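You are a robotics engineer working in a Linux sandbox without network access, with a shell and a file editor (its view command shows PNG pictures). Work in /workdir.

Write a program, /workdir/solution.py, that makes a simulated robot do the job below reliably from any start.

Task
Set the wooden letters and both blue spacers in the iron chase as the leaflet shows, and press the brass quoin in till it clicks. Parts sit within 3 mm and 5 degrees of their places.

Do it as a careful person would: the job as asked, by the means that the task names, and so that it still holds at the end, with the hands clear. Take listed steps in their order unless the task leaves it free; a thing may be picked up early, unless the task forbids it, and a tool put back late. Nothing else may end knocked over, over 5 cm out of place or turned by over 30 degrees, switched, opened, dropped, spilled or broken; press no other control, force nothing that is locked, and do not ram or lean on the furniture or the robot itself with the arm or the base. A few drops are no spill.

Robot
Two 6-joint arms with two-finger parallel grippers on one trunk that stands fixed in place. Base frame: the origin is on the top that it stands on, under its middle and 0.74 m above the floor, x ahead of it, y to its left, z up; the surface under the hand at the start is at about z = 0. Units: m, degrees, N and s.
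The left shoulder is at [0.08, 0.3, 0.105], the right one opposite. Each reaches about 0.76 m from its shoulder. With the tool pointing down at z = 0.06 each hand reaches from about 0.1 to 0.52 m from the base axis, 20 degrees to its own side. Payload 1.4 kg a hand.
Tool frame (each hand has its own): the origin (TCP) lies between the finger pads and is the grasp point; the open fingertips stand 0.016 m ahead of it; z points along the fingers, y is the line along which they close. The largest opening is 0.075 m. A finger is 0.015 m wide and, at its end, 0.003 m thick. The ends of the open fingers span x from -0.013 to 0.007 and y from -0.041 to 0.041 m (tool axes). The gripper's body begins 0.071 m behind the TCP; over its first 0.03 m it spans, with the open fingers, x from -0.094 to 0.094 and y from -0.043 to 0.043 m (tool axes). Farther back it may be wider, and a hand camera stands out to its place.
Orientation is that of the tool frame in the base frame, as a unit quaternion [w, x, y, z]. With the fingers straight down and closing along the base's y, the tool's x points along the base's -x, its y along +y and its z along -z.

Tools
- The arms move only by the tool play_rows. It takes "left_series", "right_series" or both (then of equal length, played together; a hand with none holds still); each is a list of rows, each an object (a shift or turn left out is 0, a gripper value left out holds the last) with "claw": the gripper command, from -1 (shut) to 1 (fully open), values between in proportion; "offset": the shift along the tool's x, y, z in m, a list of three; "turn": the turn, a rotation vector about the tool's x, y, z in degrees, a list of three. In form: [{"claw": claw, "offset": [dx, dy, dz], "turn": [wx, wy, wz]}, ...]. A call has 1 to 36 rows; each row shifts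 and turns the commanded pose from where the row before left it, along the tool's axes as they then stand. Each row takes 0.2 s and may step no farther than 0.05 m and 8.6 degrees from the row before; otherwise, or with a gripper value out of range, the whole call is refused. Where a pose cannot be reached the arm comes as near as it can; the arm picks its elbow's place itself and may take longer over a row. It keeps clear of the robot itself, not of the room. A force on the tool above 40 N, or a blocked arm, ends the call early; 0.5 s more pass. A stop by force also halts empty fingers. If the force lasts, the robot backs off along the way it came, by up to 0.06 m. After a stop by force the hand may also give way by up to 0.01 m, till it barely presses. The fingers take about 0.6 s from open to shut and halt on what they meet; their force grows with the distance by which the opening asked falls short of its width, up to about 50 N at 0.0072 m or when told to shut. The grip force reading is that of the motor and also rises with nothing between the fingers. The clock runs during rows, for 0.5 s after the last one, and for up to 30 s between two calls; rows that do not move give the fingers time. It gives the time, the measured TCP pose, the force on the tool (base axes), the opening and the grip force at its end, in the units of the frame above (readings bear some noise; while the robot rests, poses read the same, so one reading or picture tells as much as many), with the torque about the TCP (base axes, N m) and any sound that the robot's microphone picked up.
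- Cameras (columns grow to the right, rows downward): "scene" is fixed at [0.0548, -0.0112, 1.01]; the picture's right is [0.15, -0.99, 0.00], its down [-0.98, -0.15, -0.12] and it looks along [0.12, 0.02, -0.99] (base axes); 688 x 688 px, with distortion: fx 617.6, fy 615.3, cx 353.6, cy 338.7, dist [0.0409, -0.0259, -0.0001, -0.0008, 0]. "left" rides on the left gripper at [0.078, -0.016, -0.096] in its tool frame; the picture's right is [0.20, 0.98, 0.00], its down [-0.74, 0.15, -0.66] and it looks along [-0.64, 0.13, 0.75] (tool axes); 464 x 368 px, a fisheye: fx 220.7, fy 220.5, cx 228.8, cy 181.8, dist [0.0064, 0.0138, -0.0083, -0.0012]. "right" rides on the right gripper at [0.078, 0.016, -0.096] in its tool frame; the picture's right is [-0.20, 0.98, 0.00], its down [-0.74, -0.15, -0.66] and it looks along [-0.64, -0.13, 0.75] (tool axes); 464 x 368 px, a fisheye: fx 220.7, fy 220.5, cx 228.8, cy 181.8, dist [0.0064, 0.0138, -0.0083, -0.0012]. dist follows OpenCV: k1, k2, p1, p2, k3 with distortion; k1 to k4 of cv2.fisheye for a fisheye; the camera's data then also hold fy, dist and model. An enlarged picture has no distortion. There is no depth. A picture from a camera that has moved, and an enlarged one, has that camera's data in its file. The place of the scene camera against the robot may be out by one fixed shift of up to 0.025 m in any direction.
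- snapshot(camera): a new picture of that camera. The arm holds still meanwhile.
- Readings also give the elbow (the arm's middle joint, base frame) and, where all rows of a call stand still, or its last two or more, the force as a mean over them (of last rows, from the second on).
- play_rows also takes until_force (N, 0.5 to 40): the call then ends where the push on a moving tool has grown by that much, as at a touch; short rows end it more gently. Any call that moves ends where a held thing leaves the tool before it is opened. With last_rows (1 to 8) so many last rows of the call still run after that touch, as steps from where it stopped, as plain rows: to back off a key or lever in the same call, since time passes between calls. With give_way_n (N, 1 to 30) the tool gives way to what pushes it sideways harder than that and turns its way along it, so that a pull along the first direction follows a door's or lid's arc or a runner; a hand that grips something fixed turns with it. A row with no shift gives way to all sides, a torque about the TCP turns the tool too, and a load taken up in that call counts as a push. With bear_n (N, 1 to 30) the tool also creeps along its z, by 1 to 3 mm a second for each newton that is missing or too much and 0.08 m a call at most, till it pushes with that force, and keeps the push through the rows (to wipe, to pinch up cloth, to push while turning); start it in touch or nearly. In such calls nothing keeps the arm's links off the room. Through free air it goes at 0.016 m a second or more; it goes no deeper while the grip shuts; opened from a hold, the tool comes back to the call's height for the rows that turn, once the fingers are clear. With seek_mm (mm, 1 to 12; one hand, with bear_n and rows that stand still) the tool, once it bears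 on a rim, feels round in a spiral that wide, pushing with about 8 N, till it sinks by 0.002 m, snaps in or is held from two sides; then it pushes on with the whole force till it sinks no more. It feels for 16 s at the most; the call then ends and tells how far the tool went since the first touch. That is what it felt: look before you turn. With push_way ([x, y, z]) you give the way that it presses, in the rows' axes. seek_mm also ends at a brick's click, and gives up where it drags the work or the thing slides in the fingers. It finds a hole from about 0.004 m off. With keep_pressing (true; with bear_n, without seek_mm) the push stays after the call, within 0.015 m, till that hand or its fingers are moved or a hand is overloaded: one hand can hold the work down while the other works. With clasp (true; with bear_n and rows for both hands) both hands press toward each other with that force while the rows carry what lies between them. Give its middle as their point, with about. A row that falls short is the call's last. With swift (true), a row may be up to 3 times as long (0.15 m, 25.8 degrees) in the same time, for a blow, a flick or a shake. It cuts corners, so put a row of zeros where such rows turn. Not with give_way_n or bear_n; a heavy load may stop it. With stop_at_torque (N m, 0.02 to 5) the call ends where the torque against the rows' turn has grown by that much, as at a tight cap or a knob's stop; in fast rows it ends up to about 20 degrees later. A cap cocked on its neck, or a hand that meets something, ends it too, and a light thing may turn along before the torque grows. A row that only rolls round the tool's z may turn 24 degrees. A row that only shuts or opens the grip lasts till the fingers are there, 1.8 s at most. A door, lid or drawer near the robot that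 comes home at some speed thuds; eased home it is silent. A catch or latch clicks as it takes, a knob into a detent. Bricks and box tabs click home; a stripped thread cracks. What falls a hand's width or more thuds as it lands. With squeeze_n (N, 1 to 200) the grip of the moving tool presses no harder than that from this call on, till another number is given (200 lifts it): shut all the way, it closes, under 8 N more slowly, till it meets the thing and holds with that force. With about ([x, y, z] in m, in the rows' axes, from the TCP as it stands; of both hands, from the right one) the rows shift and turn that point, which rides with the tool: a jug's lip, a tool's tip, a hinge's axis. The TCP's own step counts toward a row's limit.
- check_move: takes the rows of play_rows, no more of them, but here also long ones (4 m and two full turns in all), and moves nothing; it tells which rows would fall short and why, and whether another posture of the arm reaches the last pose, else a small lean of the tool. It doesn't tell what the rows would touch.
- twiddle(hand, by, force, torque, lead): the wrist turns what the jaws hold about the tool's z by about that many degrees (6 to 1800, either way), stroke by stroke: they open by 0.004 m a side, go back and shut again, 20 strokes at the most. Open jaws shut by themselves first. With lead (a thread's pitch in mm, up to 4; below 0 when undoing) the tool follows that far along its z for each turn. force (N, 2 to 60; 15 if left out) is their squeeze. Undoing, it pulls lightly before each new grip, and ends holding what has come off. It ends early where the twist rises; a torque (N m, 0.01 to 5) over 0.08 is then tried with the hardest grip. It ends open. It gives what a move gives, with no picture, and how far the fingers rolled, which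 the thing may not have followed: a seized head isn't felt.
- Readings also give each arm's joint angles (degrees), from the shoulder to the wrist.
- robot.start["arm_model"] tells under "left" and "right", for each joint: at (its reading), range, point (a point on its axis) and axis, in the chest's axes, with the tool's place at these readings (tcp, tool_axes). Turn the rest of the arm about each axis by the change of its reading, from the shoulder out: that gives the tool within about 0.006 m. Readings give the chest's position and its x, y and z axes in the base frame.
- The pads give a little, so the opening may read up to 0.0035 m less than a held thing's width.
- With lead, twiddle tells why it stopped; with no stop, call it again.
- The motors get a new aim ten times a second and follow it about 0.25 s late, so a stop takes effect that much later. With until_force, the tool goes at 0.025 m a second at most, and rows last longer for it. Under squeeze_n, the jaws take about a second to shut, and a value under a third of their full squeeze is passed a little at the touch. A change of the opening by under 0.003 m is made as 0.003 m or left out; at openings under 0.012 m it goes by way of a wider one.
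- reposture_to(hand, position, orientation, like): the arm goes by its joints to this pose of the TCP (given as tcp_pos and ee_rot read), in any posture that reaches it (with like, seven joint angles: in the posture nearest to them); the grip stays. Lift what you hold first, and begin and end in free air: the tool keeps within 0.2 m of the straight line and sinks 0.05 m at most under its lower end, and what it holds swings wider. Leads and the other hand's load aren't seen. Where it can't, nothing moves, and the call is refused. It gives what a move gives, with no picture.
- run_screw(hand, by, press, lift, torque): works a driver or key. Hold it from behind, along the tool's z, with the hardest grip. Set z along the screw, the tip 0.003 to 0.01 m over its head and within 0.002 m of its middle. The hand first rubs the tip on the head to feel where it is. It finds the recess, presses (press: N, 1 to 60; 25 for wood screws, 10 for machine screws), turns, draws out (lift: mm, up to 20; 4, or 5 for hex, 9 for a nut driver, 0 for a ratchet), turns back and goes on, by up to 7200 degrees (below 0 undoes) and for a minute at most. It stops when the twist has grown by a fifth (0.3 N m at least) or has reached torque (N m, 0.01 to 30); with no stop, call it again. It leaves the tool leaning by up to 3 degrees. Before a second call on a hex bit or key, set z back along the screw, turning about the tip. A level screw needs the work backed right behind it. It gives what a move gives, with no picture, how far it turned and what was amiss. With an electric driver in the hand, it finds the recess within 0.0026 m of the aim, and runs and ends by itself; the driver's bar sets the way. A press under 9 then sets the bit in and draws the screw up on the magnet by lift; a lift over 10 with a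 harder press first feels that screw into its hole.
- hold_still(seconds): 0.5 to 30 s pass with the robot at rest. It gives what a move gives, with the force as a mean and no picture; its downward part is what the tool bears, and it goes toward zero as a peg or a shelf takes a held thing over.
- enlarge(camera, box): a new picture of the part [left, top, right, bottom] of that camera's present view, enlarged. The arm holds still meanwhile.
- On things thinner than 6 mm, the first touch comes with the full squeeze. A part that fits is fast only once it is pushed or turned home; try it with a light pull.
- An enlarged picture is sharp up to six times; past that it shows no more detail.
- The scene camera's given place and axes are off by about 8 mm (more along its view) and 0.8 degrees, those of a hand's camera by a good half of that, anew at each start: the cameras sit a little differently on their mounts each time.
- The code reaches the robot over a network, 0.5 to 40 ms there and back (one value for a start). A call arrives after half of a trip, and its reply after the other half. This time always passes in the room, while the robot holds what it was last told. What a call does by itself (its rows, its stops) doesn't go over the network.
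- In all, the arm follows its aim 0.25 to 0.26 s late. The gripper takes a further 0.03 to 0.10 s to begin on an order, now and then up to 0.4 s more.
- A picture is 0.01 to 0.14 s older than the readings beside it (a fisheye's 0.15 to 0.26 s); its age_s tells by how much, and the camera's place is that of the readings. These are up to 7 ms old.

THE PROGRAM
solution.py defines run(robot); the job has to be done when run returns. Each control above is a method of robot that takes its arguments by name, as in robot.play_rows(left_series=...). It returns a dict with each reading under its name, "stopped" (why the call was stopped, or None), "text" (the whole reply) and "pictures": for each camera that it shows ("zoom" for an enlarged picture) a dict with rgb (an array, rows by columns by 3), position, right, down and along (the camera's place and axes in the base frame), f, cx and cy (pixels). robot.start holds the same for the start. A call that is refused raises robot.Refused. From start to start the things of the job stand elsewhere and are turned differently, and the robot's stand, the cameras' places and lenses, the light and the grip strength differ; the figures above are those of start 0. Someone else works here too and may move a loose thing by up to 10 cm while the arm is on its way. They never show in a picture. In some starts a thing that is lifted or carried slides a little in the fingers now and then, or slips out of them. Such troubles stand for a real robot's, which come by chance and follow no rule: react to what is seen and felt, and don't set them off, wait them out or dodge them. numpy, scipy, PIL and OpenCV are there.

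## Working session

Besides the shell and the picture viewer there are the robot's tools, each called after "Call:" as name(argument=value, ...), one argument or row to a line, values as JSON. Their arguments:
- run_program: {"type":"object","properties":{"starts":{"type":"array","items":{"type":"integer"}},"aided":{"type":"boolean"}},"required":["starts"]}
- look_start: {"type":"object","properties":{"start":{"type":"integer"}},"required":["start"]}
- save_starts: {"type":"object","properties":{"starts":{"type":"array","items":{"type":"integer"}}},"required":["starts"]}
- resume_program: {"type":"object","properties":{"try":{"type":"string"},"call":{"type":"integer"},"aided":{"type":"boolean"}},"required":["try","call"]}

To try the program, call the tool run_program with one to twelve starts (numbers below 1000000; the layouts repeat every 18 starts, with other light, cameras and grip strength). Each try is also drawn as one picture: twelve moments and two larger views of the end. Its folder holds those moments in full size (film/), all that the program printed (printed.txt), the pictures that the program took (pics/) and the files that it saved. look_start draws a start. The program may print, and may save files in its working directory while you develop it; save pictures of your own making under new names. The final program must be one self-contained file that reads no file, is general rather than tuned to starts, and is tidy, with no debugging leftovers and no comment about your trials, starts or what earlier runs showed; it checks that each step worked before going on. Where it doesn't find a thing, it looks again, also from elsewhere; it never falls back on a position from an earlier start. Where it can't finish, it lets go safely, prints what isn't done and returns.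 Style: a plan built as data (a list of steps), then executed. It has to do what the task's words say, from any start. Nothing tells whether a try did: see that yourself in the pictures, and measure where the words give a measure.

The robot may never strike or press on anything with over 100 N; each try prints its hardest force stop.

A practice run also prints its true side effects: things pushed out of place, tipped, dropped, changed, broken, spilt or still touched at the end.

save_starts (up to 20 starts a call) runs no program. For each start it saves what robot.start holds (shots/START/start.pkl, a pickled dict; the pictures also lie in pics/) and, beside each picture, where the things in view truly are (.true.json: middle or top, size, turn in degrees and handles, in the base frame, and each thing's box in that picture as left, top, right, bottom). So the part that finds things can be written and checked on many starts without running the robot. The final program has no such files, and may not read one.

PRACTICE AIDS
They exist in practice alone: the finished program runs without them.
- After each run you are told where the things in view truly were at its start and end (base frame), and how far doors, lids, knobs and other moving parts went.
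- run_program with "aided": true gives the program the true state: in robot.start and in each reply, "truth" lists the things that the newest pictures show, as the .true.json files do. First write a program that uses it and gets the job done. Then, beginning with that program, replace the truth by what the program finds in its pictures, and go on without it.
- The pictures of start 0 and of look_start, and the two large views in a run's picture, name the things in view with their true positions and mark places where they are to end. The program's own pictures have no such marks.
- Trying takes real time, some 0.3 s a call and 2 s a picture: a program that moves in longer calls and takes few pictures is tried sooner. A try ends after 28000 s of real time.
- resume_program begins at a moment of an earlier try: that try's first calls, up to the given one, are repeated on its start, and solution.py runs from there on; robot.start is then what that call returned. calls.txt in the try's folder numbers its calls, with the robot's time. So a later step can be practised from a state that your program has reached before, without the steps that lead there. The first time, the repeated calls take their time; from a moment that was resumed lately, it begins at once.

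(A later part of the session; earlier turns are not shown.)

```bash
cd /workdir && grep -n "held thing left" runs/027_start5/dbg.txt | head -2 | cut -c1-100; awk '/PLAN 9/{f=1} f' runs/027_start5/dbg.txt | cut -c1-230 | head -150
```

```text
680:[614 993.6 p257] NOTE play_rows stopped in row 8 (right hand): the held thing left the tool; the
681:[614 993.6 p257] TROUBLE the right arm stopped: stopped in row 8 (right hand): the held thing le
[600 972.5 p252] PLAN 9 quoin direct right cost 0.0 0.0 w 36 from [312.26 -42.53   0.  ] 83 to [293.76  26.98   6.  ] 90 up [0. 0. 1.] [0. 0. 1.] t 0.1
[601 973.9 p252]   open 48.0 48.0 0.1
[603 981.4 p252]   go r [311.87 -45.5   73.  ] miss [-0.81 -0.66 -0.15  0.05 -0.06 -0.19] F [-2.1, -2.1, -0.8]
[604 981.4 p253]   locate r 0.82 [-0.11  0.44  0.54  0.12 -0.03  0.01]
[604 981.4 p253]   see quoin [ 0.07 -0.01  0.    0.    0.    0.05]
[605 983.8 p253]   go r [311.95 -45.51  43.5 ] miss [-0.82 -0.93 -0.25 -0.06  0.08 -0.03] F [-0.2, 0.3, 1.7]
[606 983.8 p254]   locate r 0.83 [-0.46  0.01  0.39 -0.04  0.03  0.08]
[606 983.8 p254]   see quoin [-0.04 -0.03  0.    0.    0.   -0.3 ]
[607 986.0 p254]   go r [311.89 -45.54  27.5 ] miss [ 0.08  0.34  2.06  0.92 -0.69  0.35] F [0.6, 0.3, 1.6]
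[608 986.0 p255]   locate r 0.85 [-0.42 -0.4   0.21 -0.11  0.07  0.02]
[608 986.0 p255]   see quoin [0.01 0.01 0.   0.   0.   0.12]
[609 987.6 p255]   go r [311.9  -45.53  27.5 ] miss [-0.51 -0.64 -0.6   0.42 -0.32  0.44] F [-1.6, -1.3, 0.1]
[610 987.6 p256]   locate r 0.86 [-0.22 -0.16  0.15 -0.05  0.03  0.01]
[610 987.6 p256]   see quoin [ 0.02 -0.01  0.    0.    0.    0.15]
[611 988.8 p256]   open 0 35.3 49.7
[612 991.1 p256]   go r [311.32 -46.32  73.  ] miss [-0.62 -0.31 -3.8  -0.14  0.06 -0.02] F [-1.1, 0.1, -3.5]
[613 991.1 p257]   locate r 0.87 [ 0.19  0.12 -0.27 -0.   -0.04  0.02]
[613 991.1 p257]   held quoin 1.0 slid [0. 0. 0. 0. 0. 0.] in chase [172.04  17.13  41.94] [ 0.24 -0.16 -7.41] TRUE err [ 0.4   0.37 -0.06] yaw 1.1 tilt 0
[614 993.6 p257] NOTE play_rows stopped in row 8 (right hand): the held thing left the tool; the commanded pose is now the measured one ['stopped in row 8 (right hand): the held thing left the tool; the commanded pose is now the m
[614 993.6 p257] TROUBLE the right arm stopped: stopped in row 8 (right hand): the held thing left the tool; the commanded pose is now the measured one
[615 994.5 p257]   open 0 0.0 35.8
[622 1002.9 p261] SURVEY loose [] odd [[('quoin', 1.34), ('quoin', 0.87), ('quoin', 0.68)]]
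[622 1002.9 p261]   row [('spacer', 0.97, -0.0, 0.0), ('E', 0.95, -0.2, -0.0), ('L', 0.66, -0.2, 0.0), ('I', 0.71, -0.4, 0.0), ('G', 0.81, -0.4, -0.0), ('A', 0.72, -0.8, 0.0), ('R', 0.84, -0.8, 0.0), ('F', 0.78, -1.1, -0.0), ('spa
[622 1002.9 p261]   UNSEEN [('spring quoin', [0.288, 0.033, 0.023], 92.0, 28)]
[623 1004.8 p261]   open 75.0 75.0 0.0
[625 1012.6 p261]   go r [305.85  -7.49  85.  ] miss [-0.51  1.09  1.91  0.36 -0.37 -0.61] F [-2.5, -3.5, -1.1]
[626 1012.6 p262]   locate r 0.64 [-0.21  1.04  0.35  0.24 -0.03  0.11]
[627 1013.8 p262]   open 75.0 75.0 0.1
[631 1029.5 p262]   go l [299.44  72.25  85.  ] miss [-6.81 -3.08  4.97 -1.16  0.74 -0.7 ] F [-0.8, 0.9, 2.1]
[632 1029.5 p263]   locate l 0.79 [-0.37  0.13 -0.26 -0.03  0.15  0.14]
[633 1030.5 p263]   open 75.0 75.0 0.1
[634 1034.7 p263]   go l [262.77  29.18  85.  ] miss [-6.   -1.24  1.26  0.03  0.53 -0.86] F [-2.0, 0.6, -0.6]
[635 1034.7 p264]   locate l 0.69 [ 0.71  0.87  0.25  0.15 -0.18 -0.11]
[635 1034.7 p264] EXAMINE 4 [('quoin', 0.79, 0.41, [0.02, -0.49, 0.87], 'TRUE err [ 0.64  0.22 -0.07] yaw 1.6 tilt 28')]
[639 1044.7 p266] SURVEY loose [('quoin', 0.79)] odd []
[639 1044.7 p266]   row [('spacer', 0.97, -0.0, 0.0), ('E', 0.94, -0.1, 0.0), ('L', 0.66, -0.2, 0.0), ('I', 0.73, -0.4, 0.0), ('G', 0.81, -0.4, 0.0), ('A', 0.73, -0.8, 0.0), ('R', 0.85, -0.8, 0.0), ('F', 0.77, -1.1, 0.0), ('spacer
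[639 1044.7 p266]   UNSEEN [('spring quoin', [0.288, 0.033, 0.023], 92.0, 28)]
[639 1044.7 p266] PLAN 9 quoin stopover left cost 2.64 0.6 w 36 from [309.58  32.56  14.23] 94 to [204.  32.   0.] 0 up [ 0.  -0.5  0.9] [0. 0. 1.] t 2.3
[640 1048.4 p266]   open 42.0 42.0 0.1
[642 1056.3 p266]   go l [295.87  34.3   73.  ] miss [-4.37 -4.91  8.24 -1.55  0.57 -0.36] F [-0.7, 0.6, 2.1]
[643 1056.3 p267]   locate l 0.81 [ 0.15  1.   -0.55  0.18  0.1   0.1 ]
[643 1056.3 p267]   see quoin [-0.07  0.34  0.    0.    0.    1.49]
[644 1058.7 p267]   go l [288.93  33.71  50.32] miss [-5.94 -1.39  2.61 -0.55  0.5  -0.21] F [0.2, 0.0, 1.3]
[645 1058.7 p268]   locate l 0.8 [ 0.09 -0.36 -0.06 -0.1   0.03 -0.04]
[645 1058.7 p268]   see quoin [-0.59  0.36  0.   -0.   -0.   -0.35]
[646 1060.9 p268]   go l [288.34  34.19  50.32] miss [-4.71 -2.42  2.34 -0.44  0.45 -0.21] F [-0.7, 1.4, 0.2]
[647 1060.9 p269]   locate l 0.81 [-0.23  0.25 -0.51  0.03  0.14  0.01]
[647 1060.9 p269]   see quoin [-0.12  0.11  0.   -0.   -0.    0.23]
[648 1063.1 p269]   go l [288.22  34.21  50.32] miss [-4.28 -1.68  0.26  0.17  0.54 -0.66] F [-1.0, 1.4, -0.1]
[649 1063.1 p270]   locate l 0.81 [ 0.18  0.13 -0.14 -0.02  0.02  0.03]
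[649 1063.1 p270]   see quoin [-0.02  0.06  0.    0.    0.    0.02]
[650 1064.7 p270]   go l [288.2   34.26  50.32] miss [-3.22 -1.3   0.21  0.01  0.65 -0.38] F [0.0, -0.2, -1.2]
[651 1064.7 p271]   locate l 0.82 [-0.31  0.23 -0.52  0.01  0.12  0.04]
[651 1064.7 p271]   see quoin [ 0.    0.01  0.   -0.    0.    0.14]
[652 1066.9 p271]   go l [295.04  34.8   38.2 ] miss [-2.39 -0.52  2.53  0.95  0.55  0.01] F [-1.2, 3.0, 1.8]
[653 1066.9 p272]   locate l 0.75 [ 0.93  0.05  0.68 -0.03 -0.18  0.04]
[653 1066.9 p272] TROUBLE the quoin is not where it was
[654 1069.0 p272]   go l [293.57  34.34  73.  ] miss [-2.14  1.33  3.78 -0.16  0.16 -0.19] F [0.8, 1.1, -2.6]
[660 1076.7 p276] SURVEY loose [] odd [[('quoin', 1.31), ('quoin', 0.71), ('quoin', 0.71)]]
[660 1076.7 p276]   row [('spacer', 0.97, -0.0, 0.0), ('E', 0.93, -0.1, 0.0), ('L', 0.66, -0.2, 0.0), ('I', 0.71, -0.4, 0.0), ('G', 0.81, -0.4, 0.0), ('A', 0.75, -0.8, 0.0), ('R', 0.84, -0.8, 0.0), ('F', 0.78, -1.1, 0.0), ('spacer
[660 1076.7 p276]   UNSEEN [('spring quoin', [0.288, 0.032, 0.023], 92.0, 27)]
[661 1078.2 p276]   open 75.0 75.0 0.1
[663 1086.0 p276]   go r [304.48  -8.11  85.  ] miss [ 0.42  0.77  0.26  0.26 -0.18 -0.06] F [-1.7, -2.7, -1.6]
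[664 1086.0 p277]   locate r 0.63 [-0.29  0.57  0.25  0.13  0.01  0.08]
[665 1087.3 p277]   open 75.0 75.0 0.0
[669 1102.8 p277]   go l [299.39  71.73  85.  ] miss [-5.4  -3.35 -1.13 -0.05  0.98 -1.04] F [-0.1, 0.2, 0.9]
[670 1102.8 p278]   locate l 0.7 [-0.32 -0.23 -0.33 -0.1   0.13  0.1 ]
[671 1103.7 p278]   open 75.0 75.0 0.0
[672 1108.1 p278]   go l [262.01  29.26  85.  ] miss [-4.59 -1.41  0.61 -0.44  1.77  0.59] F [0.1, -1.4, -0.6]
[673 1108.1 p279]   locate l 0.71 [ 0.52  0.93 -0.12  0.16 -0.09 -0.08]
[673 1108.1 p279] EXAMINE 4 [('quoin', 0.79, 0.42, [-0.02, 0.48, 0.88], 'TRUE err [-0.13  0.63 -0.39] yaw 0.6 tilt 27')]
[677 1118.1 p281] SURVEY loose [('quoin', 0.79)] odd []
[677 1118.1 p281]   row [('spacer', 0.98, -0.0, 0.0), ('E', 0.95, -0.1, 0.0), ('L', 0.66, -0.2, 0.0), ('I', 0.72, -0.4, -0.0), ('G', 0.81, -0.4, 0.0), ('A', 0.73, -0.8, 0.0), ('R', 0.84, -0.8, 0.0), ('F', 0.79, -1.1, 0.0), ('space
[677 1118.1 p281]   UNSEEN [('spring quoin', [0.288, 0.032, 0.023], 92.0, 27)]
[677 1118.1 p281] PLAN 9 quoin stopover right cost 2.98 1.16 w 36 from [308.72  31.93  13.86] -87 to [204.  32.   0.] 0 up [-0.   0.5  0.9] [0. 0. 1.] t 2.3
[678 1122.0 p281]   open 42.0 42.0 0.0
[680 1130.1 p281]   go r [295.15  26.24  73.  ] miss [-1.82 -2.2   0.94  0.15  0.42  0.01] F [0.1, 0.0, 0.8]
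[681 1130.1 p282]   locate r 0.74 [-0.27 -0.3  -0.13 -0.16  0.01  0.17]
[681 1130.1 p282]   see quoin [-0.07 -0.07  0.    0.    0.   -0.24]
[682 1132.3 p282]   go r [288.29  25.98  51.06] miss [-0.64 -0.03  0.66 -0.08 -0.05  0.48] F [-0.4, 0.2, 1.4]
[683 1132.3 p283]   locate r 0.65 [ 0.08 -0.14 -0.19 -0.03  0.05  0.03]
[683 1132.3 p283]   see quoin [-0.02  0.02  0.   -0.    0.   -0.29]
[684 1134.5 p283]   go r [295.02  26.31  38.8 ] miss [ 0.83 -0.94 -0.34 -0.63  0.2  -0.38] F [-1.2, -2.1, 2.2]
[685 1134.5 p284]   locate r 0.6 [-0.11 -0.48 -0.34 -0.09  0.08  0.01]
[685 1134.5 p284]   see quoin [ 0.21  0.04  0.    0.   -0.   -1.01]
[686 1135.7 p284]   open 0 35.3 50.1
[687 1138.0 p284]   go r [295.73  24.85  77.59] miss [-1.18 -1.87 -5.18 -0.43  0.13  0.02] F [0.0, -0.2, -3.3]
[688 1138.0 p285]   locate r 0.75 [ 0.28 -0.25 -0.16 -0.04  0.01 -0.01]
[688 1138.0 p285]   held quoin 1.0 slid [0. 0. 0. 0. 0. 0.] in chase [99.64 13.81 48.31] [28.43  0.65  1.65] TRUE err [-0.23  1.49  0.1 ] yaw 0.2 tilt 27
[689 1139.6 p285]   go r [294.83  22.73  77.55] miss [ 0.06  0.39 -1.49  0.58 -0.22  0.  ] F [1.1, 1.3, -2.1]
[689 1139.6 p285]   via 1
[691 1146.1 p285]   go r [210.27  32.    73.  ] miss [-0.07 -1.23 -2.11 -0.55  0.26  0.18] F [-0.8, -2.7, -0.9]
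[692 1146.1 p286]   locate r 0.76 [ 0.15  0.25 -0.79 -0.03 -0.05  0.14]
[692 1146.1 p286]   held quoin 1.0 slid [0. 0. 0. 0. 0. 0.] in chase [ 97.69 -89.76  42.87] [-0.63 -0.28 89.84] TRUE err [-0.02 -1.08  0.87] yaw 0.3 tilt 1
[693 1148.7 p286]   go r [210.27  32.    33.26] miss [ 0.19 -0.61  0.99  1.41 -0.26 -0.06] F [0.8, 1.7, -1.1]
[694 1148.7 p287]   locate r 0.89 [-0.63  0.59 -0.07  0.07  0.03  0.14]
[694 1148.7 p287]   held quoin 1.0 slid [0. 0. 0. 0. 0. 0.] in chase [ 95.71 -90.05   6.91] [ 1.34  0.98 89.61] TRUE err [-0.4  -0.47  0.91] yaw 0.1 tilt 2
[695 1150.9 p287]   go r [210.27  32.    26.26] miss [-0.04  0.48  2.11  0.94 -0.07 -0.24] F [-2.1, -2.5, 1.5]
[696 1150.9 p288]   locate r 0.87 [-0.11 -0.26  0.19 -0.06 -0.01  0.  ]
[696 1150.9 p288]   held quoin 1.0 slid [0. 0. 0. 0. 0. 0.] in chase [ 95.72 -89.82   1.29] [ 0.76  0.63 89.29] TRUE err [-0.14 -0.37  1.29] yaw 0.8 tilt 1
[697 1152.5 p288]   go r [210.13  32.22  28.56] miss [ 0.05 -0.02  0.03  0.    0.   -0.02] F [-1.1, -0.4, 0.0]
[698 1153.4 p288]   open 42.0 42.2 0.1
[699 1155.7 p288]   go r [210.22  32.18  73.  ] miss [ 1.46 -0.97  0.68  0.08 -0.8   0.05] F [-0.7, -0.7, -1.1]
[704 1165.8 p291] SURVEY loose [('quoin', 0.76)] odd []
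[704 1165.8 p291]   row [('spacer', 0.94, -0.0, 0.0), ('E', 0.95, -0.1, 0.0), ('L', 0.66, -0.2, 0.0), ('I', 0.73, -0.4, 0.0), ('G', 0.81, -0.4, 0.0), ('A', 0.74, -0.8, 0.0), ('R', 0.85, -0.8, 0.0), ('F', 0.75, -1.1, 0.0), ('spacer
[704 1165.8 p291] PLAN 9 quoin direct left cost 0.0 0.0 w 36 from [204.    32.93   0.  ] 0 to [293.76  27.08   6.  ] -90 up [0. 0. 1.] [0. 0. 1.] t 0.0
[705 1167.4 p291]   open 48.0 48.0 0.0
[707 1174.6 p291]   go l [201.    32.95  73.  ] miss [-4.78 -4.78  5.77 -1.81  0.82 -0.42] F [0.2, 0.3, 1.5]
[708 1174.6 p292]   locate l 0.75 [-0.04  0.81  0.33  0.14 -0.02 -0.09]
[708 1174.6 p292]   see quoin [ 0.07 -0.12  0.    0.    0.   -0.14]
[709 1177.2 p292]   go l [201.07  32.83  43.5 ] miss [-2.88 -3.86  5.58 -0.88 -0.15 -0.44] F [0.9, 0.5, 1.6]
[710 1177.2 p293]   locate l 0.72 [-0.17  0.53  0.17  0.09  0.06 -0.03]
[710 1177.2 p293]   see quoin [0.02 0.01 0.   0.   0.   0.3 ]
[711 1179.4 p293]   go l [201.1   32.82  43.5 ] miss [-4.75 -2.2   1.48 -0.11  0.83 -1.05] F [-1.5, 1.9, -1.6]
[712 1179.4 p294]   locate l 0.7 [ 0.3  -0.24  0.15 -0.07 -0.04 -0.01]
[712 1179.4 p294]   see quoin [-0.1   0.05  0.    0.    0.   -0.51]
[713 1181.6 p294]   go l [201.    32.89  43.5 ] miss [-1.93 -1.1   1.74  0.47 -0.14 -0.12] F [1.2, -1.6, -1.1]
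[714 1181.6 p295]   locate l 0.7 [-0.49 -0.03  0.09 -0.03  0.1  -0.07]
[714 1181.6 p295]   see quoin [ 0.08 -0.02  0.    0.    0.   -0.1 ]
[715 1183.8 p295]   go l [201.08  32.88  27.5 ] miss [-3.84 -1.5   3.92 -1.15 -0.35 -0.08] F [0.8, -1.7, 0.2]
[716 1183.8 p296]   locate l 0.71 [ 0.23  0.09  0.31 -0.02 -0.03 -0.02]
[716 1183.8 p296]   see quoin [-0.01  0.    0.    0.    0.    0.34]
[717 1186.0 p296]   go l [201.06  32.87  27.5 ] miss [-4.28 -1.47  0.09 -0.79  0.42 -0.44] F [-1.9, 2.0, -0.2]
[718 1186.0 p297]   locate l 0.69 [-0.17  0.66  0.04  0.12  0.07 -0.01]
[718 1186.0 p297]   see quoin [-0.03 -0.06  0.    0.    0.    0.1 ]
[719 1187.6 p297]   go l [201.03  32.8   27.5 ] miss [-4.43 -0.47  0.45 -0.32  0.42  0.74] F [0.1, -1.9, -0.9]
[720 1187.6 p298]   locate l 0.7 [ 0.11 -0.38  0.02 -0.1  -0.01 -0.02]
[720 1187.6 p298]   see quoin [-0.01  0.04  0.    0.    0.    0.03]
[721 1189.2 p298]   go l [201.02  32.84  27.5 ] miss [-3.75 -0.59  1.22 -0.62  0.17 -0.26] F [-0.1, -1.9, -0.8]
[722 1189.2 p299]   locate l 0.71 [0.02 0.19 0.02 0.02 0.05 0.01]
[722 1189.2 p299]   see quoin [-0.03  0.02  0.    0.    0.   -0.03]
[723 1190.3 p299]   open 0 35.3 50.4
[724 1192.7 p299]   go l [197.54  32.52  73.78] miss [-1.8   0.86  1.35 -0.06 -0.18 -0.11] F [-0.6, 0.8, -2.9]
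[725 1192.7 p300]   locate l 0.68 [ 0.12 -0.01 -0.1   0.   -0.05 -0.08]
[725 1192.7 p300]   held quoin 1.0 slid [0. 0. 0. 0. 0. 0.] in chase [ 95.4  -91.29  46.45] [-0.3  -0.66 88.76] TRUE err [ 0.36 -0.81 -0.55] yaw 0.2 tilt 0
[726 1196.9 p300]   go l [293.71  33.53  73.61] miss [-3.32 -2.17 -3.7   0.17  1.12 -0.44] F [-2.3, 2.7, -1.3]
[727 1196.9 p301]   locate l 0.79 [ 0.79 -0.   -0.68 -0.04 -0.07  0.21]
[727 1196.9 p301]   held quoin 1.0 slid [0. 0. 0. 0. 0. 0.] in chase [104.12  -3.1   40.61] [-1.05  0.13 -0.23] TRUE err [ 0.84  0.07 -1.39] yaw 0.2 tilt 1
[728 1199.1 p301]   go l [293.71  33.53  61.01] miss [-1.03 -1.8   1.45  0.08  0.37 -0.1 ] F [2.1, -2.3, 0.0]
[729 1199.1 p302]   locate l 0.8 [-1.02  0.41 -0.63  0.16  0.22 -0.02]
[729 1199.1 p302]   held quoin 1.0 slid [0. 0. 0. 0. 0. 0.] in chase [103.29  -2.37  33.2 ] [-0.59  0.25 -0.12] TRUE err [ 0.48 -0.11 -0.8 ] yaw 0.3 tilt 0
[730 1201.3 p302]   go l [293.71  33.53  47.01] miss [-3.38 -1.59  0.94 -0.07  0.12 -0.49] F [1.7, -2.3, -0.2]
[731 1201.3 p303]   locate l 0.79 [-0.16 -0.09 -0.31  0.01  0.01  0.02]
[731 1201.3 p303]   held quoin 1.0 slid [0. 0. 0. 0. 0. 0.] in chase [103.72  -3.68  19.04] [-0.13 -0.06 -0.48] TRUE err [ 1.1  -0.5  -0.96] yaw -0.0 tilt 0
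[732 1202.9 p303]   go l [293.71  33.53  47.01] miss [-2.61 -0.59  0.19 -0.3   0.62 -0.61] F [0.3, -0.8, -0.3]
[733 1202.9 p304]   locate l 0.8 [ 0.51 -0.26  0.04 -0.07 -0.13  0.01]
[733 1202.9 p304]   held quoin 1.0 slid [0. 0. 0. 0. 0. 0.] in chase [103.06  -2.42  18.67] [-0.49 -0.37 -0.6 ] TRUE err [ 1.41  0.22 -1.33] yaw 0.9 tilt 1
[734 1204.5 p304]   go l [293.71  33.53  47.01] miss [-2.03 -0.78  0.61 -0.33  0.47 -0.61] F [-0.1, -0.2, -1.7]
[735 1204.5 p305]   locate l 0.79 [-0.03 -0.12 -0.15 -0.02 -0.01  0.01]
[735 1204.5 p305]   held quoin 1.0 slid [0. 0. 0. 0. 0. 0.] in chase [103.1   -2.36  18.9 ] [-0.46 -0.35 -0.6 ] TRUE err [ 0.47  0.18 -1.1 ] yaw 0.9 tilt 1
```

View /workdir/runs/027_start5/film.png

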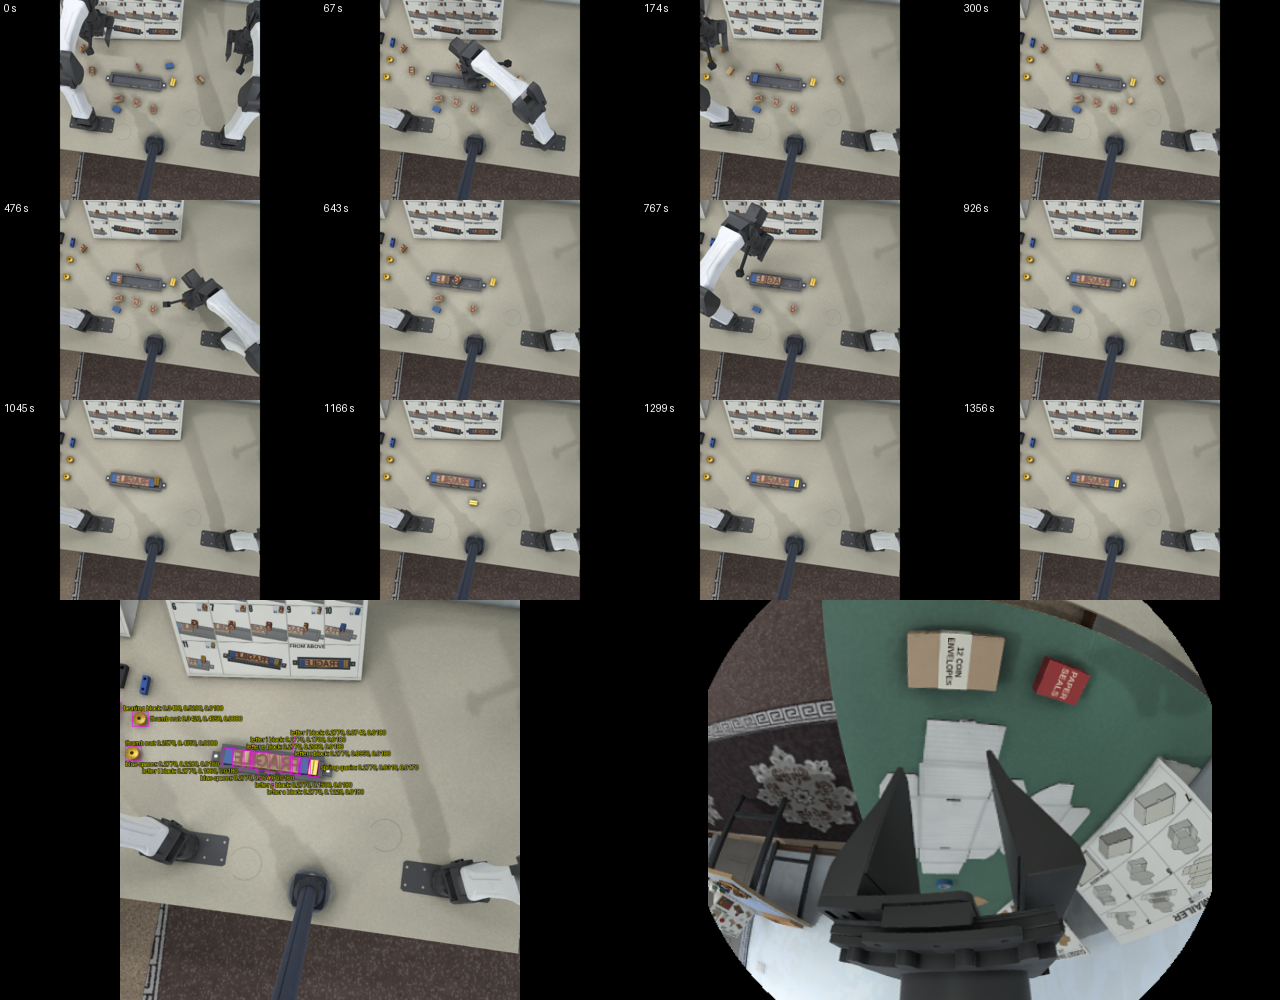

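```bash
cd /workdir && grep -E "go l|NOTE|TROUBLE|INJECT|REFUSED" runs/027_start5/dbg.txt | cut -c1-150 | awk 'NR<110'
```

```text
[ 38  34.1 p30]   go l [272.93 179.12 100.  ] miss [ 1.07 -1.49 -0.06 -0.5   0.36  0.1 ] F [2.2, -1.8, 1.8]
[ 40  37.7 p31]   go l [222.93 149.12 100.  ] miss [ 1.23  0.1   0.56 -0.59 -0.02  0.08] F [2.3, -0.7, 1.0]
[ 42  42.4 p32]   go l [332.93 200.   100.  ] miss [ 0.73  0.17 -1.02 -0.19  0.17  0.14] F [-2.7, 0.6, -1.0]
[ 59  83.6 p38]   go l [388.01 -18.19  73.  ] miss [-0.8   0.48  3.11 -0.38 -0.27 -0.14] F [-3.3, 3.8, -2.1]
[ 61  86.0 p39]   go l [387.87 -18.15  43.5 ] miss [ 0.03  0.48 -2.92 -0.56  0.57  0.26] F [2.5, -2.7, 1.2]
[ 63  88.2 p40]   go l [387.97 -18.18  27.5 ] miss [-0.22  0.12 -0.28 -0.79  0.59  0.06] F [2.7, -2.0, 0.4]
[ 66  91.7 p41]   go l [387.05 -17.65  73.  ] miss [ 0.46 -1.13  5.04 -0.38 -0.3  -0.12] F [-3.1, 2.3, -2.8]
[ 68  96.3 p42]   go l [292.13 225.64  73.  ] miss [-0.28 -3.88  1.43 -0.49  0.02  0.05] F [2.5, -1.2, 0.9]
[ 70  98.5 p43]   go l [292.13 225.64  58.99] miss [-0.24  0.5   0.6  -0.56 -0.38 -0.15] F [-0.4, -1.2, 1.4]
[ 72 100.7 p44]   go l [292.13 225.64  44.99] miss [ 0.9  -0.47  0.79 -0.49 -0.06 -0.13] F [-0.1, -1.3, 1.5]
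[ 74 103.1 p45]   go l [292.13 225.64  32.59] miss [ 0.09  0.04  1.82 -0.37  0.19  0.18] F [-0.7, -0.4, 5.9]
[ 76 105.3 p46]   go l [292.08 232.14  33.29] miss [-0.4  -4.98  1.04 -1.14  1.15 -0.31] F [-2.7, -2.1, 4.0]
[ 86 113.2 p51]   go l [293.31 228.75  34.67] miss [ 0.28 -0.7   0.26 -0.2  -0.01 -0.  ] F [-0.9, -0.6, -0.6]
[ 88 116.5 p51]   go l [289.25 228.68  73.  ] miss [-0.5  -0.14 -0.83  0.02  0.1  -0.01] F [-0.4, 0.0, -1.7]
[ 95 134.3 p53]   go l [316.3  339.46  73.  ] miss [ 0.75  2.16  1.77  0.03 -0.07  0.08] F [3.2, -0.4, -0.4]
[ 97 136.7 p54]   go l [316.4 339.6  43.5] miss [ 0.59  1.7   0.94  0.23 -0.27 -0.1 ] F [0.5, 0.1, 1.6]
[ 99 138.9 p55]   go l [316.35 339.63  27.5 ] miss [ 0.11  0.83  0.73 -0.05 -0.21 -0.03] F [-0.7, -0.6, 1.4]
[102 142.4 p56]   go l [316.87 340.38  73.58] miss [-1.22 -0.31 -2.29 -0.12  0.27  0.03] F [0.0, -0.1, -2.5]
[104 144.8 p57]   go l [326.69 368.94  96.07] miss [-0.12 -0.42  0.64 -0.05  0.07 -0.13] F [-2.7, -1.5, -1.6]
[105 145.7 p57] INJECT drop E [326.69 368.94  96.07]
[105 145.7 p57] TROUBLE dropped
[115 162.4 p61]   go l [275.7  363.67  85.  ] miss [-1.55  0.   -0.85 -0.34  0.24  0.03] F [2.1, -0.3, -0.2]
[118 167.5 p62]   go l [296.36 311.01  85.  ] miss [-0.83  0.2  -0.25 -0.4  -0.32 -0.3 ] F [-1.2, -0.5, -0.6]
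[126 190.3 p65]   go l [312.13 346.97  73.  ] miss [ 0.74  0.35  0.03  0.47  0.05 -0.42] F [3.3, 1.1, 0.1]
[128 192.7 p66]   go l [312.06 347.07  44.07] miss [-0.49  1.27  1.93  0.66 -0.25  0.09] F [-0.7, -0.4, 0.4]
[130 194.8 p67]   go l [312.1  347.05  28.07] miss [ 0.17  1.33  1.82  0.58 -0.16  0.21] F [0.4, -0.3, 2.3]
[132 196.4 p68]   go l [312.09 347.09  28.07] miss [ 0.33  0.73  1.1   0.32 -0.14  0.16] F [-0.2, -0.4, 1.7]
[135 199.9 p69]   go l [312.2  347.48  75.05] miss [-2.76 -0.67 -2.39 -0.18  0.49  0.01] F [0.9, 0.0, -1.3]
[137 202.9 p70]   go l [322.79 322.04  96.7 ] miss [-0.42  0.49 -0.61  0.45  0.16 -0.2 ] F [-1.6, -1.3, -0.8]
[138 204.0 p70] INJECT drop E [322.79 322.04  96.7 ]
[138 204.0 p70] TROUBLE dropped
[148 220.7 p74]   go l [264.31 313.66  85.  ] miss [ 1.07 -2.51  1.29 -0.28 -0.22 -0.02] F [2.0, -1.3, 0.7]
[152 228.4 p75]   go l [234.74 265.44  85.  ] miss [2.3  0.83 1.59 0.09 0.03 0.31] F [1.5, 0.3, 1.2]
[155 233.5 p76]   go l [282.96 235.87  85.  ] miss [ 0.65  0.18  0.1   0.19  1.72 -0.32] F [-1.3, -0.8, -1.0]
[163 265.1 p79]   go l [278.81 274.1   73.  ] miss [ 1.26  1.    0.92  0.28 -0.98  0.27] F [0.5, -0.8, 1.3]
[165 267.3 p80]   go l [278.12 274.89  51.28] miss [-0.39 -0.41  1.19 -0.34 -0.15 -0.02] F [0.6, 0.3, 1.1]
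[167 269.5 p81]   go l [278.12 274.01  35.32] miss [ 0.08  0.08  0.91 -0.35  0.16  0.33] F [-1.1, -0.3, 2.0]
[170 273.0 p82]   go l [277.51 273.99  80.78] miss [ 0.44  0.21 -1.68  0.01  0.26 -0.01] F [-0.7, 0.6, -2.1]
[173 280.2 p83]   go l [215.02 -24.45  73.13] miss [-2.57 -0.29  4.72 -0.5   0.37 -0.09] F [0.7, -2.2, 0.1]
[175 282.8 p84]   go l [215.02 -24.45  34.13] miss [ 2.05  3.53 -3.37  1.01  0.19  0.15] F [-1.0, 0.5, 1.8]
[177 285.0 p85]   go l [215.02 -24.45  34.13] miss [ 0.85  0.53  1.95  0.06 -0.22  0.02] F [1.0, -1.7, -1.8]
[179 287.2 p86]   go l [215.02 -24.45  27.13] miss [ 0.16 -1.29  2.4   0.55  0.17 -0.07] F [-1.2, 5.0, 3.5]
[181 288.8 p87]   go l [214.98 -25.23  29.02] miss [ 0.06 -0.1   0.13 -0.04 -0.01  0.  ] F [-0.6, -0.2, -0.3]
[183 292.2 p87]   go l [215.1  -25.42  73.  ] miss [-0.68  0.36 -1.13 -0.07 -0.01  0.01] F [1.1, 0.0, -2.6]
[198 328.4 p92]   go l [260.41 -23.53  85.  ] miss [ 0.29 -1.35  0.34 -0.16  0.08  0.19] F [-0.8, 3.5, -1.8]
[201 333.5 p93]   go l [205.74  -9.01  85.  ] miss [ 1.38  0.58 -0.29 -0.75 -0.13  0.35] F [-0.3, 1.6, -1.0]
[241 416.3 p107]   go l [224.12 -41.29  73.  ] miss [-0.3  -3.59  5.11 -1.5  -0.52 -0.47] F [-0.8, 1.5, -0.1]
[243 418.8 p108]   go l [224.11 -41.27  43.5 ] miss [ 0.52 -2.69  3.22 -0.54 -0.21 -0.02] F [0.6, -0.6, 2.2]
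[245 421.0 p109]   go l [224.15 -41.15  27.5 ] miss [ 0.28 -1.36  1.28 -1.19 -0.65  0.18] F [0.1, -1.5, 1.1]
[248 424.5 p110]   go l [223.78 -41.55  73.08] miss [-1.31  1.41 -1.75  0.37  0.16  0.05] F [0.1, 0.6, -2.3]
[250 429.5 p111]   go l [292.34 200.83  73.  ] miss [ 0.53  0.94 -0.56 -0.23  0.13  0.36] F [1.9, -1.8, 1.2]
[252 431.7 p112]   go l [292.34 200.83  60.15] miss [-0.02  1.02  0.38 -0.48 -0.42  0.22] F [2.3, -0.5, 1.8]
[254 433.9 p113]   go l [292.34 200.83  46.15] miss [-0.13  0.15  0.84 -0.17  0.12  0.02] F [0.4, 1.3, 0.8]
[256 436.3 p114]   go l [292.34 200.83  33.75] miss [-0.39  0.54  0.98 -0.65 -0.68 -0.03] F [0.7, 0.3, 2.1]
[258 438.5 p115]   go l [292.26 210.19  34.45] miss [ 0.01 -0.78  0.44 -0.15  0.18  0.01] F [-0.4, -1.2, -1.3]
[260 440.1 p116]   go l [292.2  208.78  34.79] miss [ 0.03  0.03  0.01  0.01 -0.01 -0.  ] F [-0.4, -1.3, -1.3]
[262 443.3 p116]   go l [291.9  209.06  73.  ] miss [-0.98  0.5  -0.48  0.19  0.22 -0.2 ] F [-0.7, -0.4, -1.6]
[281 476.7 p123] INJECT drop L [ 217.27 -105.51   76.97]
[281 476.7 p123] TROUBLE dropped
[290 494.9 p126]   go l [224.17 -96.11  73.  ] miss [-2.82  0.6   0.88  0.1   0.31 -0.39] F [-1.7, 4.0, -1.9]
[292 497.4 p127]   go l [224.22 -96.04  43.5 ] miss [-1.21  1.82 -1.2  -0.38 -0.58  0.13] F [1.0, -1.5, 0.5]
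[294 499.5 p128]   go l [224.31 -95.96  27.5 ] miss [ 0.05 -0.46  2.    0.32 -0.34 -0.06] F [-1.5, 1.0, 0.6]
[297 503.6 p129]   go l [224.34 -96.15  73.6 ] miss [ 0.19  0.71  0.21 -0.   -0.4  -0.03] F [-0.2, 0.2, -1.5]
[299 508.8 p130]   go l [292.49 182.03  73.56] miss [-0.28  0.36 -0.52  0.05  0.06  0.56] F [0.4, -2.4, 0.0]
[301 511.0 p131]   go l [292.49 182.03  60.96] miss [-0.62  0.67 -0.56 -0.48 -0.23 -0.03] F [1.4, -1.4, 1.3]
[303 513.2 p132]   go l [292.49 182.03  46.96] miss [-0.4   0.4   0.68 -0.28  0.11  0.27] F [-0.3, -0.2, 1.2]
[305 515.6 p133]   go l [292.49 182.03  34.56] miss [ 0.38 -0.02  0.41 -0.41  0.    0.29] F [-0.7, 0.2, 2.3]
[307 517.8 p134]   go l [292.43 189.19  35.26] miss [ 0.62 -0.52 -0.12  0.11  0.81  0.16] F [-0.8, -1.5, 0.1]
[309 519.4 p135]   go l [293.37 187.28  35.07] miss [ 0.11 -0.36  0.18 -0.09  0.   -0.  ] F [0.3, -1.1, -0.1]
[311 522.6 p135]   go l [293.48 186.98  73.  ] miss [-0.86  1.07  0.17  0.09  0.02 -0.2 ] F [-0.8, -0.6, -2.4]
[318 538.1 p137]   go l [362.05 130.61  73.  ] miss [-4.7   1.59 -1.44 -0.08  0.1   0.06] F [-2.6, 2.6, -0.5]
[320 540.5 p138]   go l [361.96 130.57  43.5 ] miss [-0.36 -1.14  0.67 -0.18 -0.03  0.09] F [-1.5, 0.0, 2.1]
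[322 542.7 p139]   go l [361.88 130.63  27.5 ] miss [ 0.53 -0.83  1.05 -0.68 -1.17  0.02] F [2.4, -1.1, 0.3]
[325 546.8 p140]   go l [361.98 129.97  73.05] miss [-0.39  0.26 -2.53  0.42  0.65 -0.41] F [-0.4, -0.3, -2.4]
[327 549.8 p141]   go l [292.63 165.57  73.  ] miss [ 1.2   0.11 -0.02 -0.01  0.12  0.15] F [2.0, -0.8, 1.0]
[329 552.0 p142]   go l [292.63 165.57  60.32] miss [-0.51  0.3  -0.44 -0.34 -0.23 -0.17] F [1.1, -1.1, 1.3]
[331 554.2 p143]   go l [292.63 165.57  46.32] miss [-0.49  0.17 -0.82 -0.26 -0.06 -0.23] F [0.5, 0.5, 1.0]
[333 556.6 p144]   go l [292.63 165.57  33.92] miss [ 0.42  0.12  0.96  0.09  0.05 -0.22] F [-0.4, -0.3, 1.3]
[335 558.8 p145]   go l [292.57 172.69  34.62] miss [ 0.94 -3.98  0.11 -0.02  0.65  0.02] F [-2.3, -2.2, -0.5]
[345 566.8 p150]   go l [293.71 168.08  34.64] miss [-0.26 -0.73 -0.14 -0.26  0.12  0.01] F [-0.7, -0.5, -0.6]
[347 570.0 p150]   go l [293.45 167.49  73.  ] miss [-0.69  0.38 -0.86  0.11  0.22 -0.37] F [0.4, 0.4, -1.8]
[354 585.9 p152]   go l [196.53 112.98  73.  ] miss [ 0.55 -1.05  1.67 -0.16 -0.19 -0.03] F [1.5, -1.8, -0.2]
[356 588.3 p153]   go l [196.5  112.79  43.5 ] miss [ 0.76 -1.32  1.38 -0.18 -0.17 -0.04] F [-0.2, 0.3, 0.7]
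[358 590.5 p154]   go l [196.54 112.73  27.5 ] miss [-0.12  0.19  0.14 -0.07 -0.2  -0.01] F [-0.5, -0.3, 0.9]
[361 594.1 p155]   go l [196.12 112.11  73.  ] miss [-1.77  2.83 -2.67  0.66  0.34 -0.03] F [-0.4, -0.8, -2.0]
[363 596.7 p156]   go l [292.81 143.4   73.  ] miss [ 0.42  1.9  -0.69  0.06 -0.21  0.38] F [-2.4, 1.3, -1.4]
[365 599.7 p157]   go l [314.8  155.63  92.92] miss [ 0.48  0.82 -0.99  0.68 -0.09 -0.09] F [-4.1, -0.8, -1.3]
[366 600.8 p157] INJECT drop G [314.8  155.63  92.92]
[366 600.8 p157] TROUBLE dropped
[376 620.6 p161]   go l [317.16 160.5   85.  ] miss [-0.96  1.04  2.06 -0.38  0.09  0.14] F [2.7, -1.3, 0.8]
[379 625.7 p162]   go l [263.28 143.26  85.  ] miss [-0.15 -0.65 -0.76 -1.14 -0.62  0.21] F [-1.5, 0.5, -0.1]
[382 630.8 p163]   go l [280.52  89.38  85.  ] miss [ 0.67 -0.81  0.33 -0.19 -0.38  0.23] F [0.1, 0.4, -0.4]
[415 691.9 p176]   go l [176.39 103.91  73.  ] miss [-0.24  1.15  1.38 -0.02 -0.33 -0.21] F [2.3, -1.8, 1.4]
[417 694.4 p177]   go l [176.48 103.87  44.13] miss [-0.81  0.58  0.97 -0.12  0.01 -0.09] F [0.1, 0.4, 0.8]
[419 696.5 p178]   go l [176.49 103.95  28.13] miss [-0.23  0.01  1.09 -0.08  0.05 -0.12] F [-0.4, -1.1, 1.0]
[422 700.1 p179]   go l [176.43 103.65  74.26] miss [-0.84  1.78 -0.55  0.47 -0.08 -0.06] F [-0.6, 0.7, -1.6]
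[424 703.5 p180]   go l [292.84 139.1   74.24] miss [ 0.57  0.54  0.99  0.02 -0.12 -0.19] F [2.0, -1.0, 1.4]
[426 705.7 p181]   go l [292.84 139.1   61.64] miss [-0.85 -1.23  0.47 -0.14 -0.58  0.43] F [1.5, 0.0, 0.3]
[428 707.9 p182]   go l [292.84 139.1   47.64] miss [-1.06  1.   -0.46  0.13  0.12  0.34] F [-0.5, -0.3, 1.9]
[430 709.5 p183]   go l [292.84 139.1   47.64] miss [-0.13 -0.07 -0.24 -0.28 -0.05  0.28] F [0.6, -1.1, 0.1]
[432 711.9 p184]   go l [292.84 139.1   35.24] miss [-0.39 -0.25 -0.43 -0.22  0.32  0.24] F [-0.7, 0.7, 3.4]
[434 714.1 p185]   go l [292.76 149.16  35.94] miss [-0.13 -0.79 -0.41  0.    0.57 -0.29] F [0.7, -1.2, -0.9]
[436 715.7 p186]   go l [292.81 148.04  35.52] miss [-0.01 -0.04  0.04 -0.   -0.01  0.  ] F [0.6, 0.8, -0.3]
[438 719.0 p186]   go l [292.43 148.09  73.  ] miss [-0.77  0.02 -0.28  0.02  0.07  0.01] F [0.0, -0.1, -2.0]
[445 736.8 p188]   go l [200.89 193.52  73.  ] miss [ 1.93 -0.56  0.25  0.3  -0.34 -0.46] F [2.0, -0.1, 0.9]
[447 739.2 p189]   go l [200.96 193.54  44.13] miss [-1.24  0.36  0.76  0.52 -0.22 -0.17] F [0.7, 1.2, 1.4]
[449 741.4 p190]   go l [200.99 193.49  28.13] miss [-1.21  0.48  1.53  0.69  0.1  -0.15] F [-0.4, -0.5, 1.3]
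[452 744.9 p191]   go l [199.78 193.44  74.27] miss [-1.83  0.86  0.72  0.03  0.27 -0.34] F [0.5, -0.3, -1.5]
[454 749.5 p192]   go l [293.01 118.27  74.09] miss [-0.79  0.74 -1.62 -0.52  0.11  0.29] F [-2.5, 3.6, -0.7]
```

```bash
cd /workdir && grep -E "NOTE|TROUBLE|INJECT|REFUSED|PLAN|EXAMINE|UNSEEN" runs/027_start4/dbg.txt | cut -c1-230 | head -70
```

```text
[ 58  77.8 p40] PLAN 0 spacer direct right cost 0.0 0.0 w 36 from [306.6  -10.35   0.  ] 152 to [224.71  35.87   6.  ] 90 up [0. 0. 1.] [0. 0. 1.] t 0.1
[ 73 104.0 p45] INJECT drop spacer [226.18   6.96  96.92]
[ 73 104.0 p45] TROUBLE dropped
[ 79 113.5 p48]   UNSEEN [('blue spacer', [0.225, 0.023, 0.021], -4.0, 161)]
[ 98 165.0 p52] EXAMINE 5 [('spacer', 0.72, 0.0, [0.04, -0.33, 0.94], 'TRUE err [-0.55  0.41  0.2 ] yaw -0.0 tilt 161')]
[101 173.1 p53]   UNSEEN [('blue spacer', [0.225, 0.023, 0.021], -4.0, 161)]
[101 173.1 p53] PLAN 0 spacer stopover right cost 0.19 0.0 w 36 from [222.05  39.53  11.77] 176 to [318.  30.   0.] 0 up [ 0.  -0.3  0.9] [0. 0. 1.] t 1.9
[125 217.5 p62] PLAN 0 spacer direct left cost 0.0 0.0 w 36 from [318.93  29.63   0.  ] 0 to [224.71  35.87   6.  ] -90 up [0. 0. 1.] [0. 0. 1.] t 0.9
[153 261.1 p73]   UNSEEN [('blue spacer', [0.227, 0.028, 0.016], 90.0, 180)]
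[153 261.1 p73] PLAN 1 E direct left cost 0.88 0.56 w 36 from [451.57 197.9    0.  ] 64 to [224.73  13.4    6.  ] -90 up [0. 0. 1.] [0. 0. 1.] t 0.1
[173 298.1 p79] INJECT drop E [210.1   13.53  77.32]
[173 298.1 p79] TROUBLE dropped
[180 307.9 p83]   UNSEEN [('blue spacer', [0.227, 0.028, 0.016], 90.0, 180), ('letter e block', [0.222, 0.004, 0.022], 1.0, 90)]
[193 338.7 p86] EXAMINE 4 [('E', 0.44, 0.13, [-0.28, -0.96, -0.07], 'TRUE err [ 5.44 -1.99 -9.13] yaw 17.9 tilt 90')]
[197 349.9 p88]   UNSEEN [('blue spacer', [0.227, 0.028, 0.016], 90.0, 180), ('letter e block', [0.222, 0.004, 0.022], 1.0, 90)]
[197 349.9 p88] PLAN 1 E stopover left cost 16.41 13.16 w 22 from [225.74   3.44  13.7 ] 19 to [314. -26.   0.] -90 up [-0.3 -1.  -0.1] [0. 0. 1.] t 5.1
[203 366.4 p90] TROUBLE the E is not where it was
[210 376.7 p94]   UNSEEN [('blue spacer', [0.227, 0.028, 0.016], 90.0, 180), ('letter e block', [0.222, 0.004, 0.022], 1.0, 90)]
[223 407.2 p97] EXAMINE 4 [('E', 0.38, 0.18, [-0.26, -0.97, 0.0], 'TRUE err [ 5.16 -0.59 -9.1 ] yaw 15.3 tilt 90')]
[227 418.2 p99]   UNSEEN [('blue spacer', [0.227, 0.028, 0.016], 90.0, 180), ('letter e block', [0.222, 0.004, 0.022], 1.0, 90)]
[227 418.2 p99] PLAN 1 E stopover right cost 17.72 0.6 w 22 from [225.14   4.8   12.85] 16 to [ 92. -80.  18.] -90 up [-0.3 -1.   0. ] [ 0. -1.  0.] t 11.0
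[241 444.2 p105] TROUBLE the right hand did not get to its place
[246 454.2 p107]   UNSEEN [('blue spacer', [0.227, 0.028, 0.016], 90.0, 180), ('letter e block', [0.222, 0.003, 0.022], 1.0, 90)]
[246 454.2 p107] PLAN 1 E stopover left cost 18.23 0.56 w 22 from [226.4    6.49  12.85] 17 to [326.66  21.    18.  ] 120 up [-0.3 -1.   0. ] [ 0. -1.  0.] t 6.4
[260 480.3 p113] TROUBLE the left hand did not get to its place
[267 490.4 p117]   UNSEEN [('blue spacer', [0.227, 0.028, 0.016], 90.0, 180), ('letter e block', [0.222, 0.002, 0.022], 4.0, 90)]
[283 529.3 p121] EXAMINE 5 [('E', 0.36, 0.22, [-0.2, -0.98, 0.05], 'TRUE err [  5.65   0.69 -10.2 ] yaw 12.8 tilt 90')]
[287 541.3 p123]   UNSEEN [('blue spacer', [0.227, 0.028, 0.016], 90.0, 180), ('letter e block', [0.222, 0.002, 0.022], 4.0, 90)]
[287 541.3 p123] PLAN 1 E stopover right cost 20.21 2.85 w 22 from [226.38   4.14  11.24] 17 to [ 93.34 -85.    18.  ] -60 up [-0.2 -1.   0. ] [ 0. -1.  0.] t 8.7
[301 567.5 p129] TROUBLE the right hand did not get to its place
[308 577.8 p133]   UNSEEN [('blue spacer', [0.227, 0.028, 0.016], 90.0, 180), ('letter e block', [0.222, 0.004, 0.022], 0.0, 90)]
[321 608.5 p136] EXAMINE 4 [('E', 0.36, 0.22, [-0.21, -0.98, 0.02], 'TRUE err [ 5.63  0.03 -9.52] yaw 12.5 tilt 90')]
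[325 619.8 p138]   UNSEEN [('blue spacer', [0.227, 0.028, 0.016], 90.0, 180), ('letter e block', [0.222, 0.004, 0.022], 0.0, 90)]
[325 619.8 p138] PLAN 1 E stopover right cost 20.95 3.16 w 23 from [225.5    5.42  12.29] 13 to [326.66  21.    18.  ] 120 up [-0.2 -1.   0. ] [ 0. -1.  0.] t 5.8
[353 666.9 p150]   UNSEEN [('blue spacer', [0.227, 0.028, 0.016], 90.0, 180), ('letter e block', [0.327, -0.008, 0.011], -152.0, 90)]
[372 716.1 p154] EXAMINE 5 [('E', 0.75, 0.43, [1.0, 0.02, 0.0], 'TRUE err [-0.13  0.15 -0.58] yaw -1.3 tilt 90')]
[376 727.7 p156]   UNSEEN [('blue spacer', [0.227, 0.028, 0.016], 90.0, 180), ('letter e block', [0.327, -0.008, 0.011], -152.0, 90)]
[376 727.7 p156] PLAN 1 E stopover left cost 16.61 0.0 w 36 from [334.71  10.22  10.4 ] 27 to [322.66  81.    10.85] -30 up [1. 0. 0.] [1. 0. 0.] t 5.1
[402 768.0 p167]   UNSEEN [('blue spacer', [0.227, 0.028, 0.016], 90.0, 180), ('letter e block', [0.317, 0.071, 0.011], 150.0, 90)]
[421 820.3 p171] EXAMINE 5 [('E', 0.77, 0.46, [1.0, -0.01, 0.01], 'TRUE err [-0.36  0.86 -0.52] yaw 0.2 tilt 90')]
[425 831.0 p173]   UNSEEN [('blue spacer', [0.227, 0.028, 0.016], 90.0, 180), ('letter e block', [0.317, 0.071, 0.011], 150.0, 90)]
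[425 831.0 p173] PLAN 1 E stopover right cost 13.76 5.64 w 36 from [324.24  78.92  10.37] -30 to [318.  32.   0.] 180 up [ 1. -0.  0.] [0. 0. 1.] t 1.0
[443 863.5 p180] TROUBLE the E has shifted in the fingers
[456 891.0 p183]   UNSEEN [('blue spacer', [0.227, 0.028, 0.016], 90.0, 180)]
[456 891.0 p183] PLAN 1 E direct right cost 4.52 0.0 w 36 from [313.09  80.97   0.  ] -91 to [224.73  13.47   6.  ] -90 up [0. 0. 1.] [0. 0. 1.] t 1.9
[486 936.2 p195]   UNSEEN [('blue spacer', [0.227, 0.028, 0.016], 90.0, 180)]
[486 936.2 p195] PLAN 2 L direct right cost 0.0 0.0 w 36 from [127.83  94.39   0.  ] -93 to [224.75  -7.23   6.  ] -90 up [0. 0. 1.] [0. 0. 1.] t 0.1
[501 959.3 p200] INJECT drop L [136.68 106.46  98.41]
[501 959.3 p200] TROUBLE dropped
[507 968.7 p203]   UNSEEN [('blue spacer', [0.227, 0.028, 0.016], 90.0, 180)]
[507 968.7 p203] PLAN 2 L direct right cost 1.94 1.36 w 36 from [122.33 137.79   0.  ] -94 to [224.75  -7.23   6.  ] -90 up [0. 0. 1.] [0. 0. 1.] t 0.2
[511 978.9 p204] TROUBLE the L is not where it was
[516 987.5 p207]   UNSEEN [('blue spacer', [0.227, 0.028, 0.016], 90.0, 180)]
[516 987.5 p207] PLAN 2 L direct right cost 3.41 2.25 w 36 from [178.81 195.82   0.  ] -93 to [224.75  -7.23   6.  ] -90 up [0. 0. 1.] [0. 0. 1.] t 1.8
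[533 1014.5 p213] INJECT drop L [166.84 182.28  84.38]
[533 1014.5 p213] TROUBLE dropped
[540 1024.3 p217]   UNSEEN [('blue spacer', [0.227, 0.028, 0.016], 90.0, 180), ('letter l block', [0.143, 0.25, 0.01], 150.0, 90)]
[540 1024.3 p217] EXAMINE 1 [('L', 0.76, 0.0, [-1.0, -0.04, 0.02], 'TRUE err [-2.35 -0.43  5.28] yaw -49.2 tilt 90')]
[542 1024.3 p219]   UNSEEN [('blue spacer', [0.227, 0.028, 0.016], 90.0, 180), ('letter l block', [0.143, 0.25, 0.01], 150.0, 90)]
[542 1024.3 p219] PLAN 2 L stopover left cost 44.57 7.04 w 36 from [135.84 273.46  15.1 ] -79 to [318.  30.   0.] 0 up [-1. -0.  0.] [0. 0. 1.] t 4.3
[558 1057.0 p225] TROUBLE the L has shifted in the fingers
[571 1083.2 p228]   UNSEEN [('blue spacer', [0.227, 0.028, 0.016], 90.0, 180)]
[571 1083.2 p228] PLAN 2 L direct left cost 0.0 0.0 w 36 from [329.58   8.37   0.  ] -59 to [224.75  -7.23   6.  ] -90 up [0. 0. 1.] [0. 0. 1.] t 0.0
[607 1130.9 p243]   UNSEEN [('blue spacer', [0.227, 0.028, 0.016], 90.0, 180)]
[607 1130.9 p243] PLAN 3 I stopover left cost 16.7 0.8 w 12 from [ 120.99 -147.32    0.  ] 105 to [134. -80.   0.] 0 up [0. 0. 1.] [0. 0. 1.] t 3.5
[632 1175.0 p253]   UNSEEN [('blue spacer', [0.227, 0.028, 0.016], 90.0, 180)]
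[632 1175.0 p253] PLAN 3 I direct left cost 0.0 0.0 w 36 from [133.67 -81.09   0.  ] 0 to [224.77 -24.55   6.  ] -90 up [0. 0. 1.] [0. 0. 1.] t 0.0
[669 1226.9 p268]   UNSEEN [('blue spacer', [0.227, 0.028, 0.016], 90.0, 180)]
[669 1226.9 p268] PLAN 4 G direct left cost 0.0 0.0 w 36 from [293.01 167.61   0.  ] -143 to [224.79 -47.5    6.  ] -90 up [0. 0. 1.] [0. 0. 1.] t 0.0
[697 1270.7 p279]   UNSEEN [('blue spacer', [0.227, 0.028, 0.016], 90.0, 180)]
```

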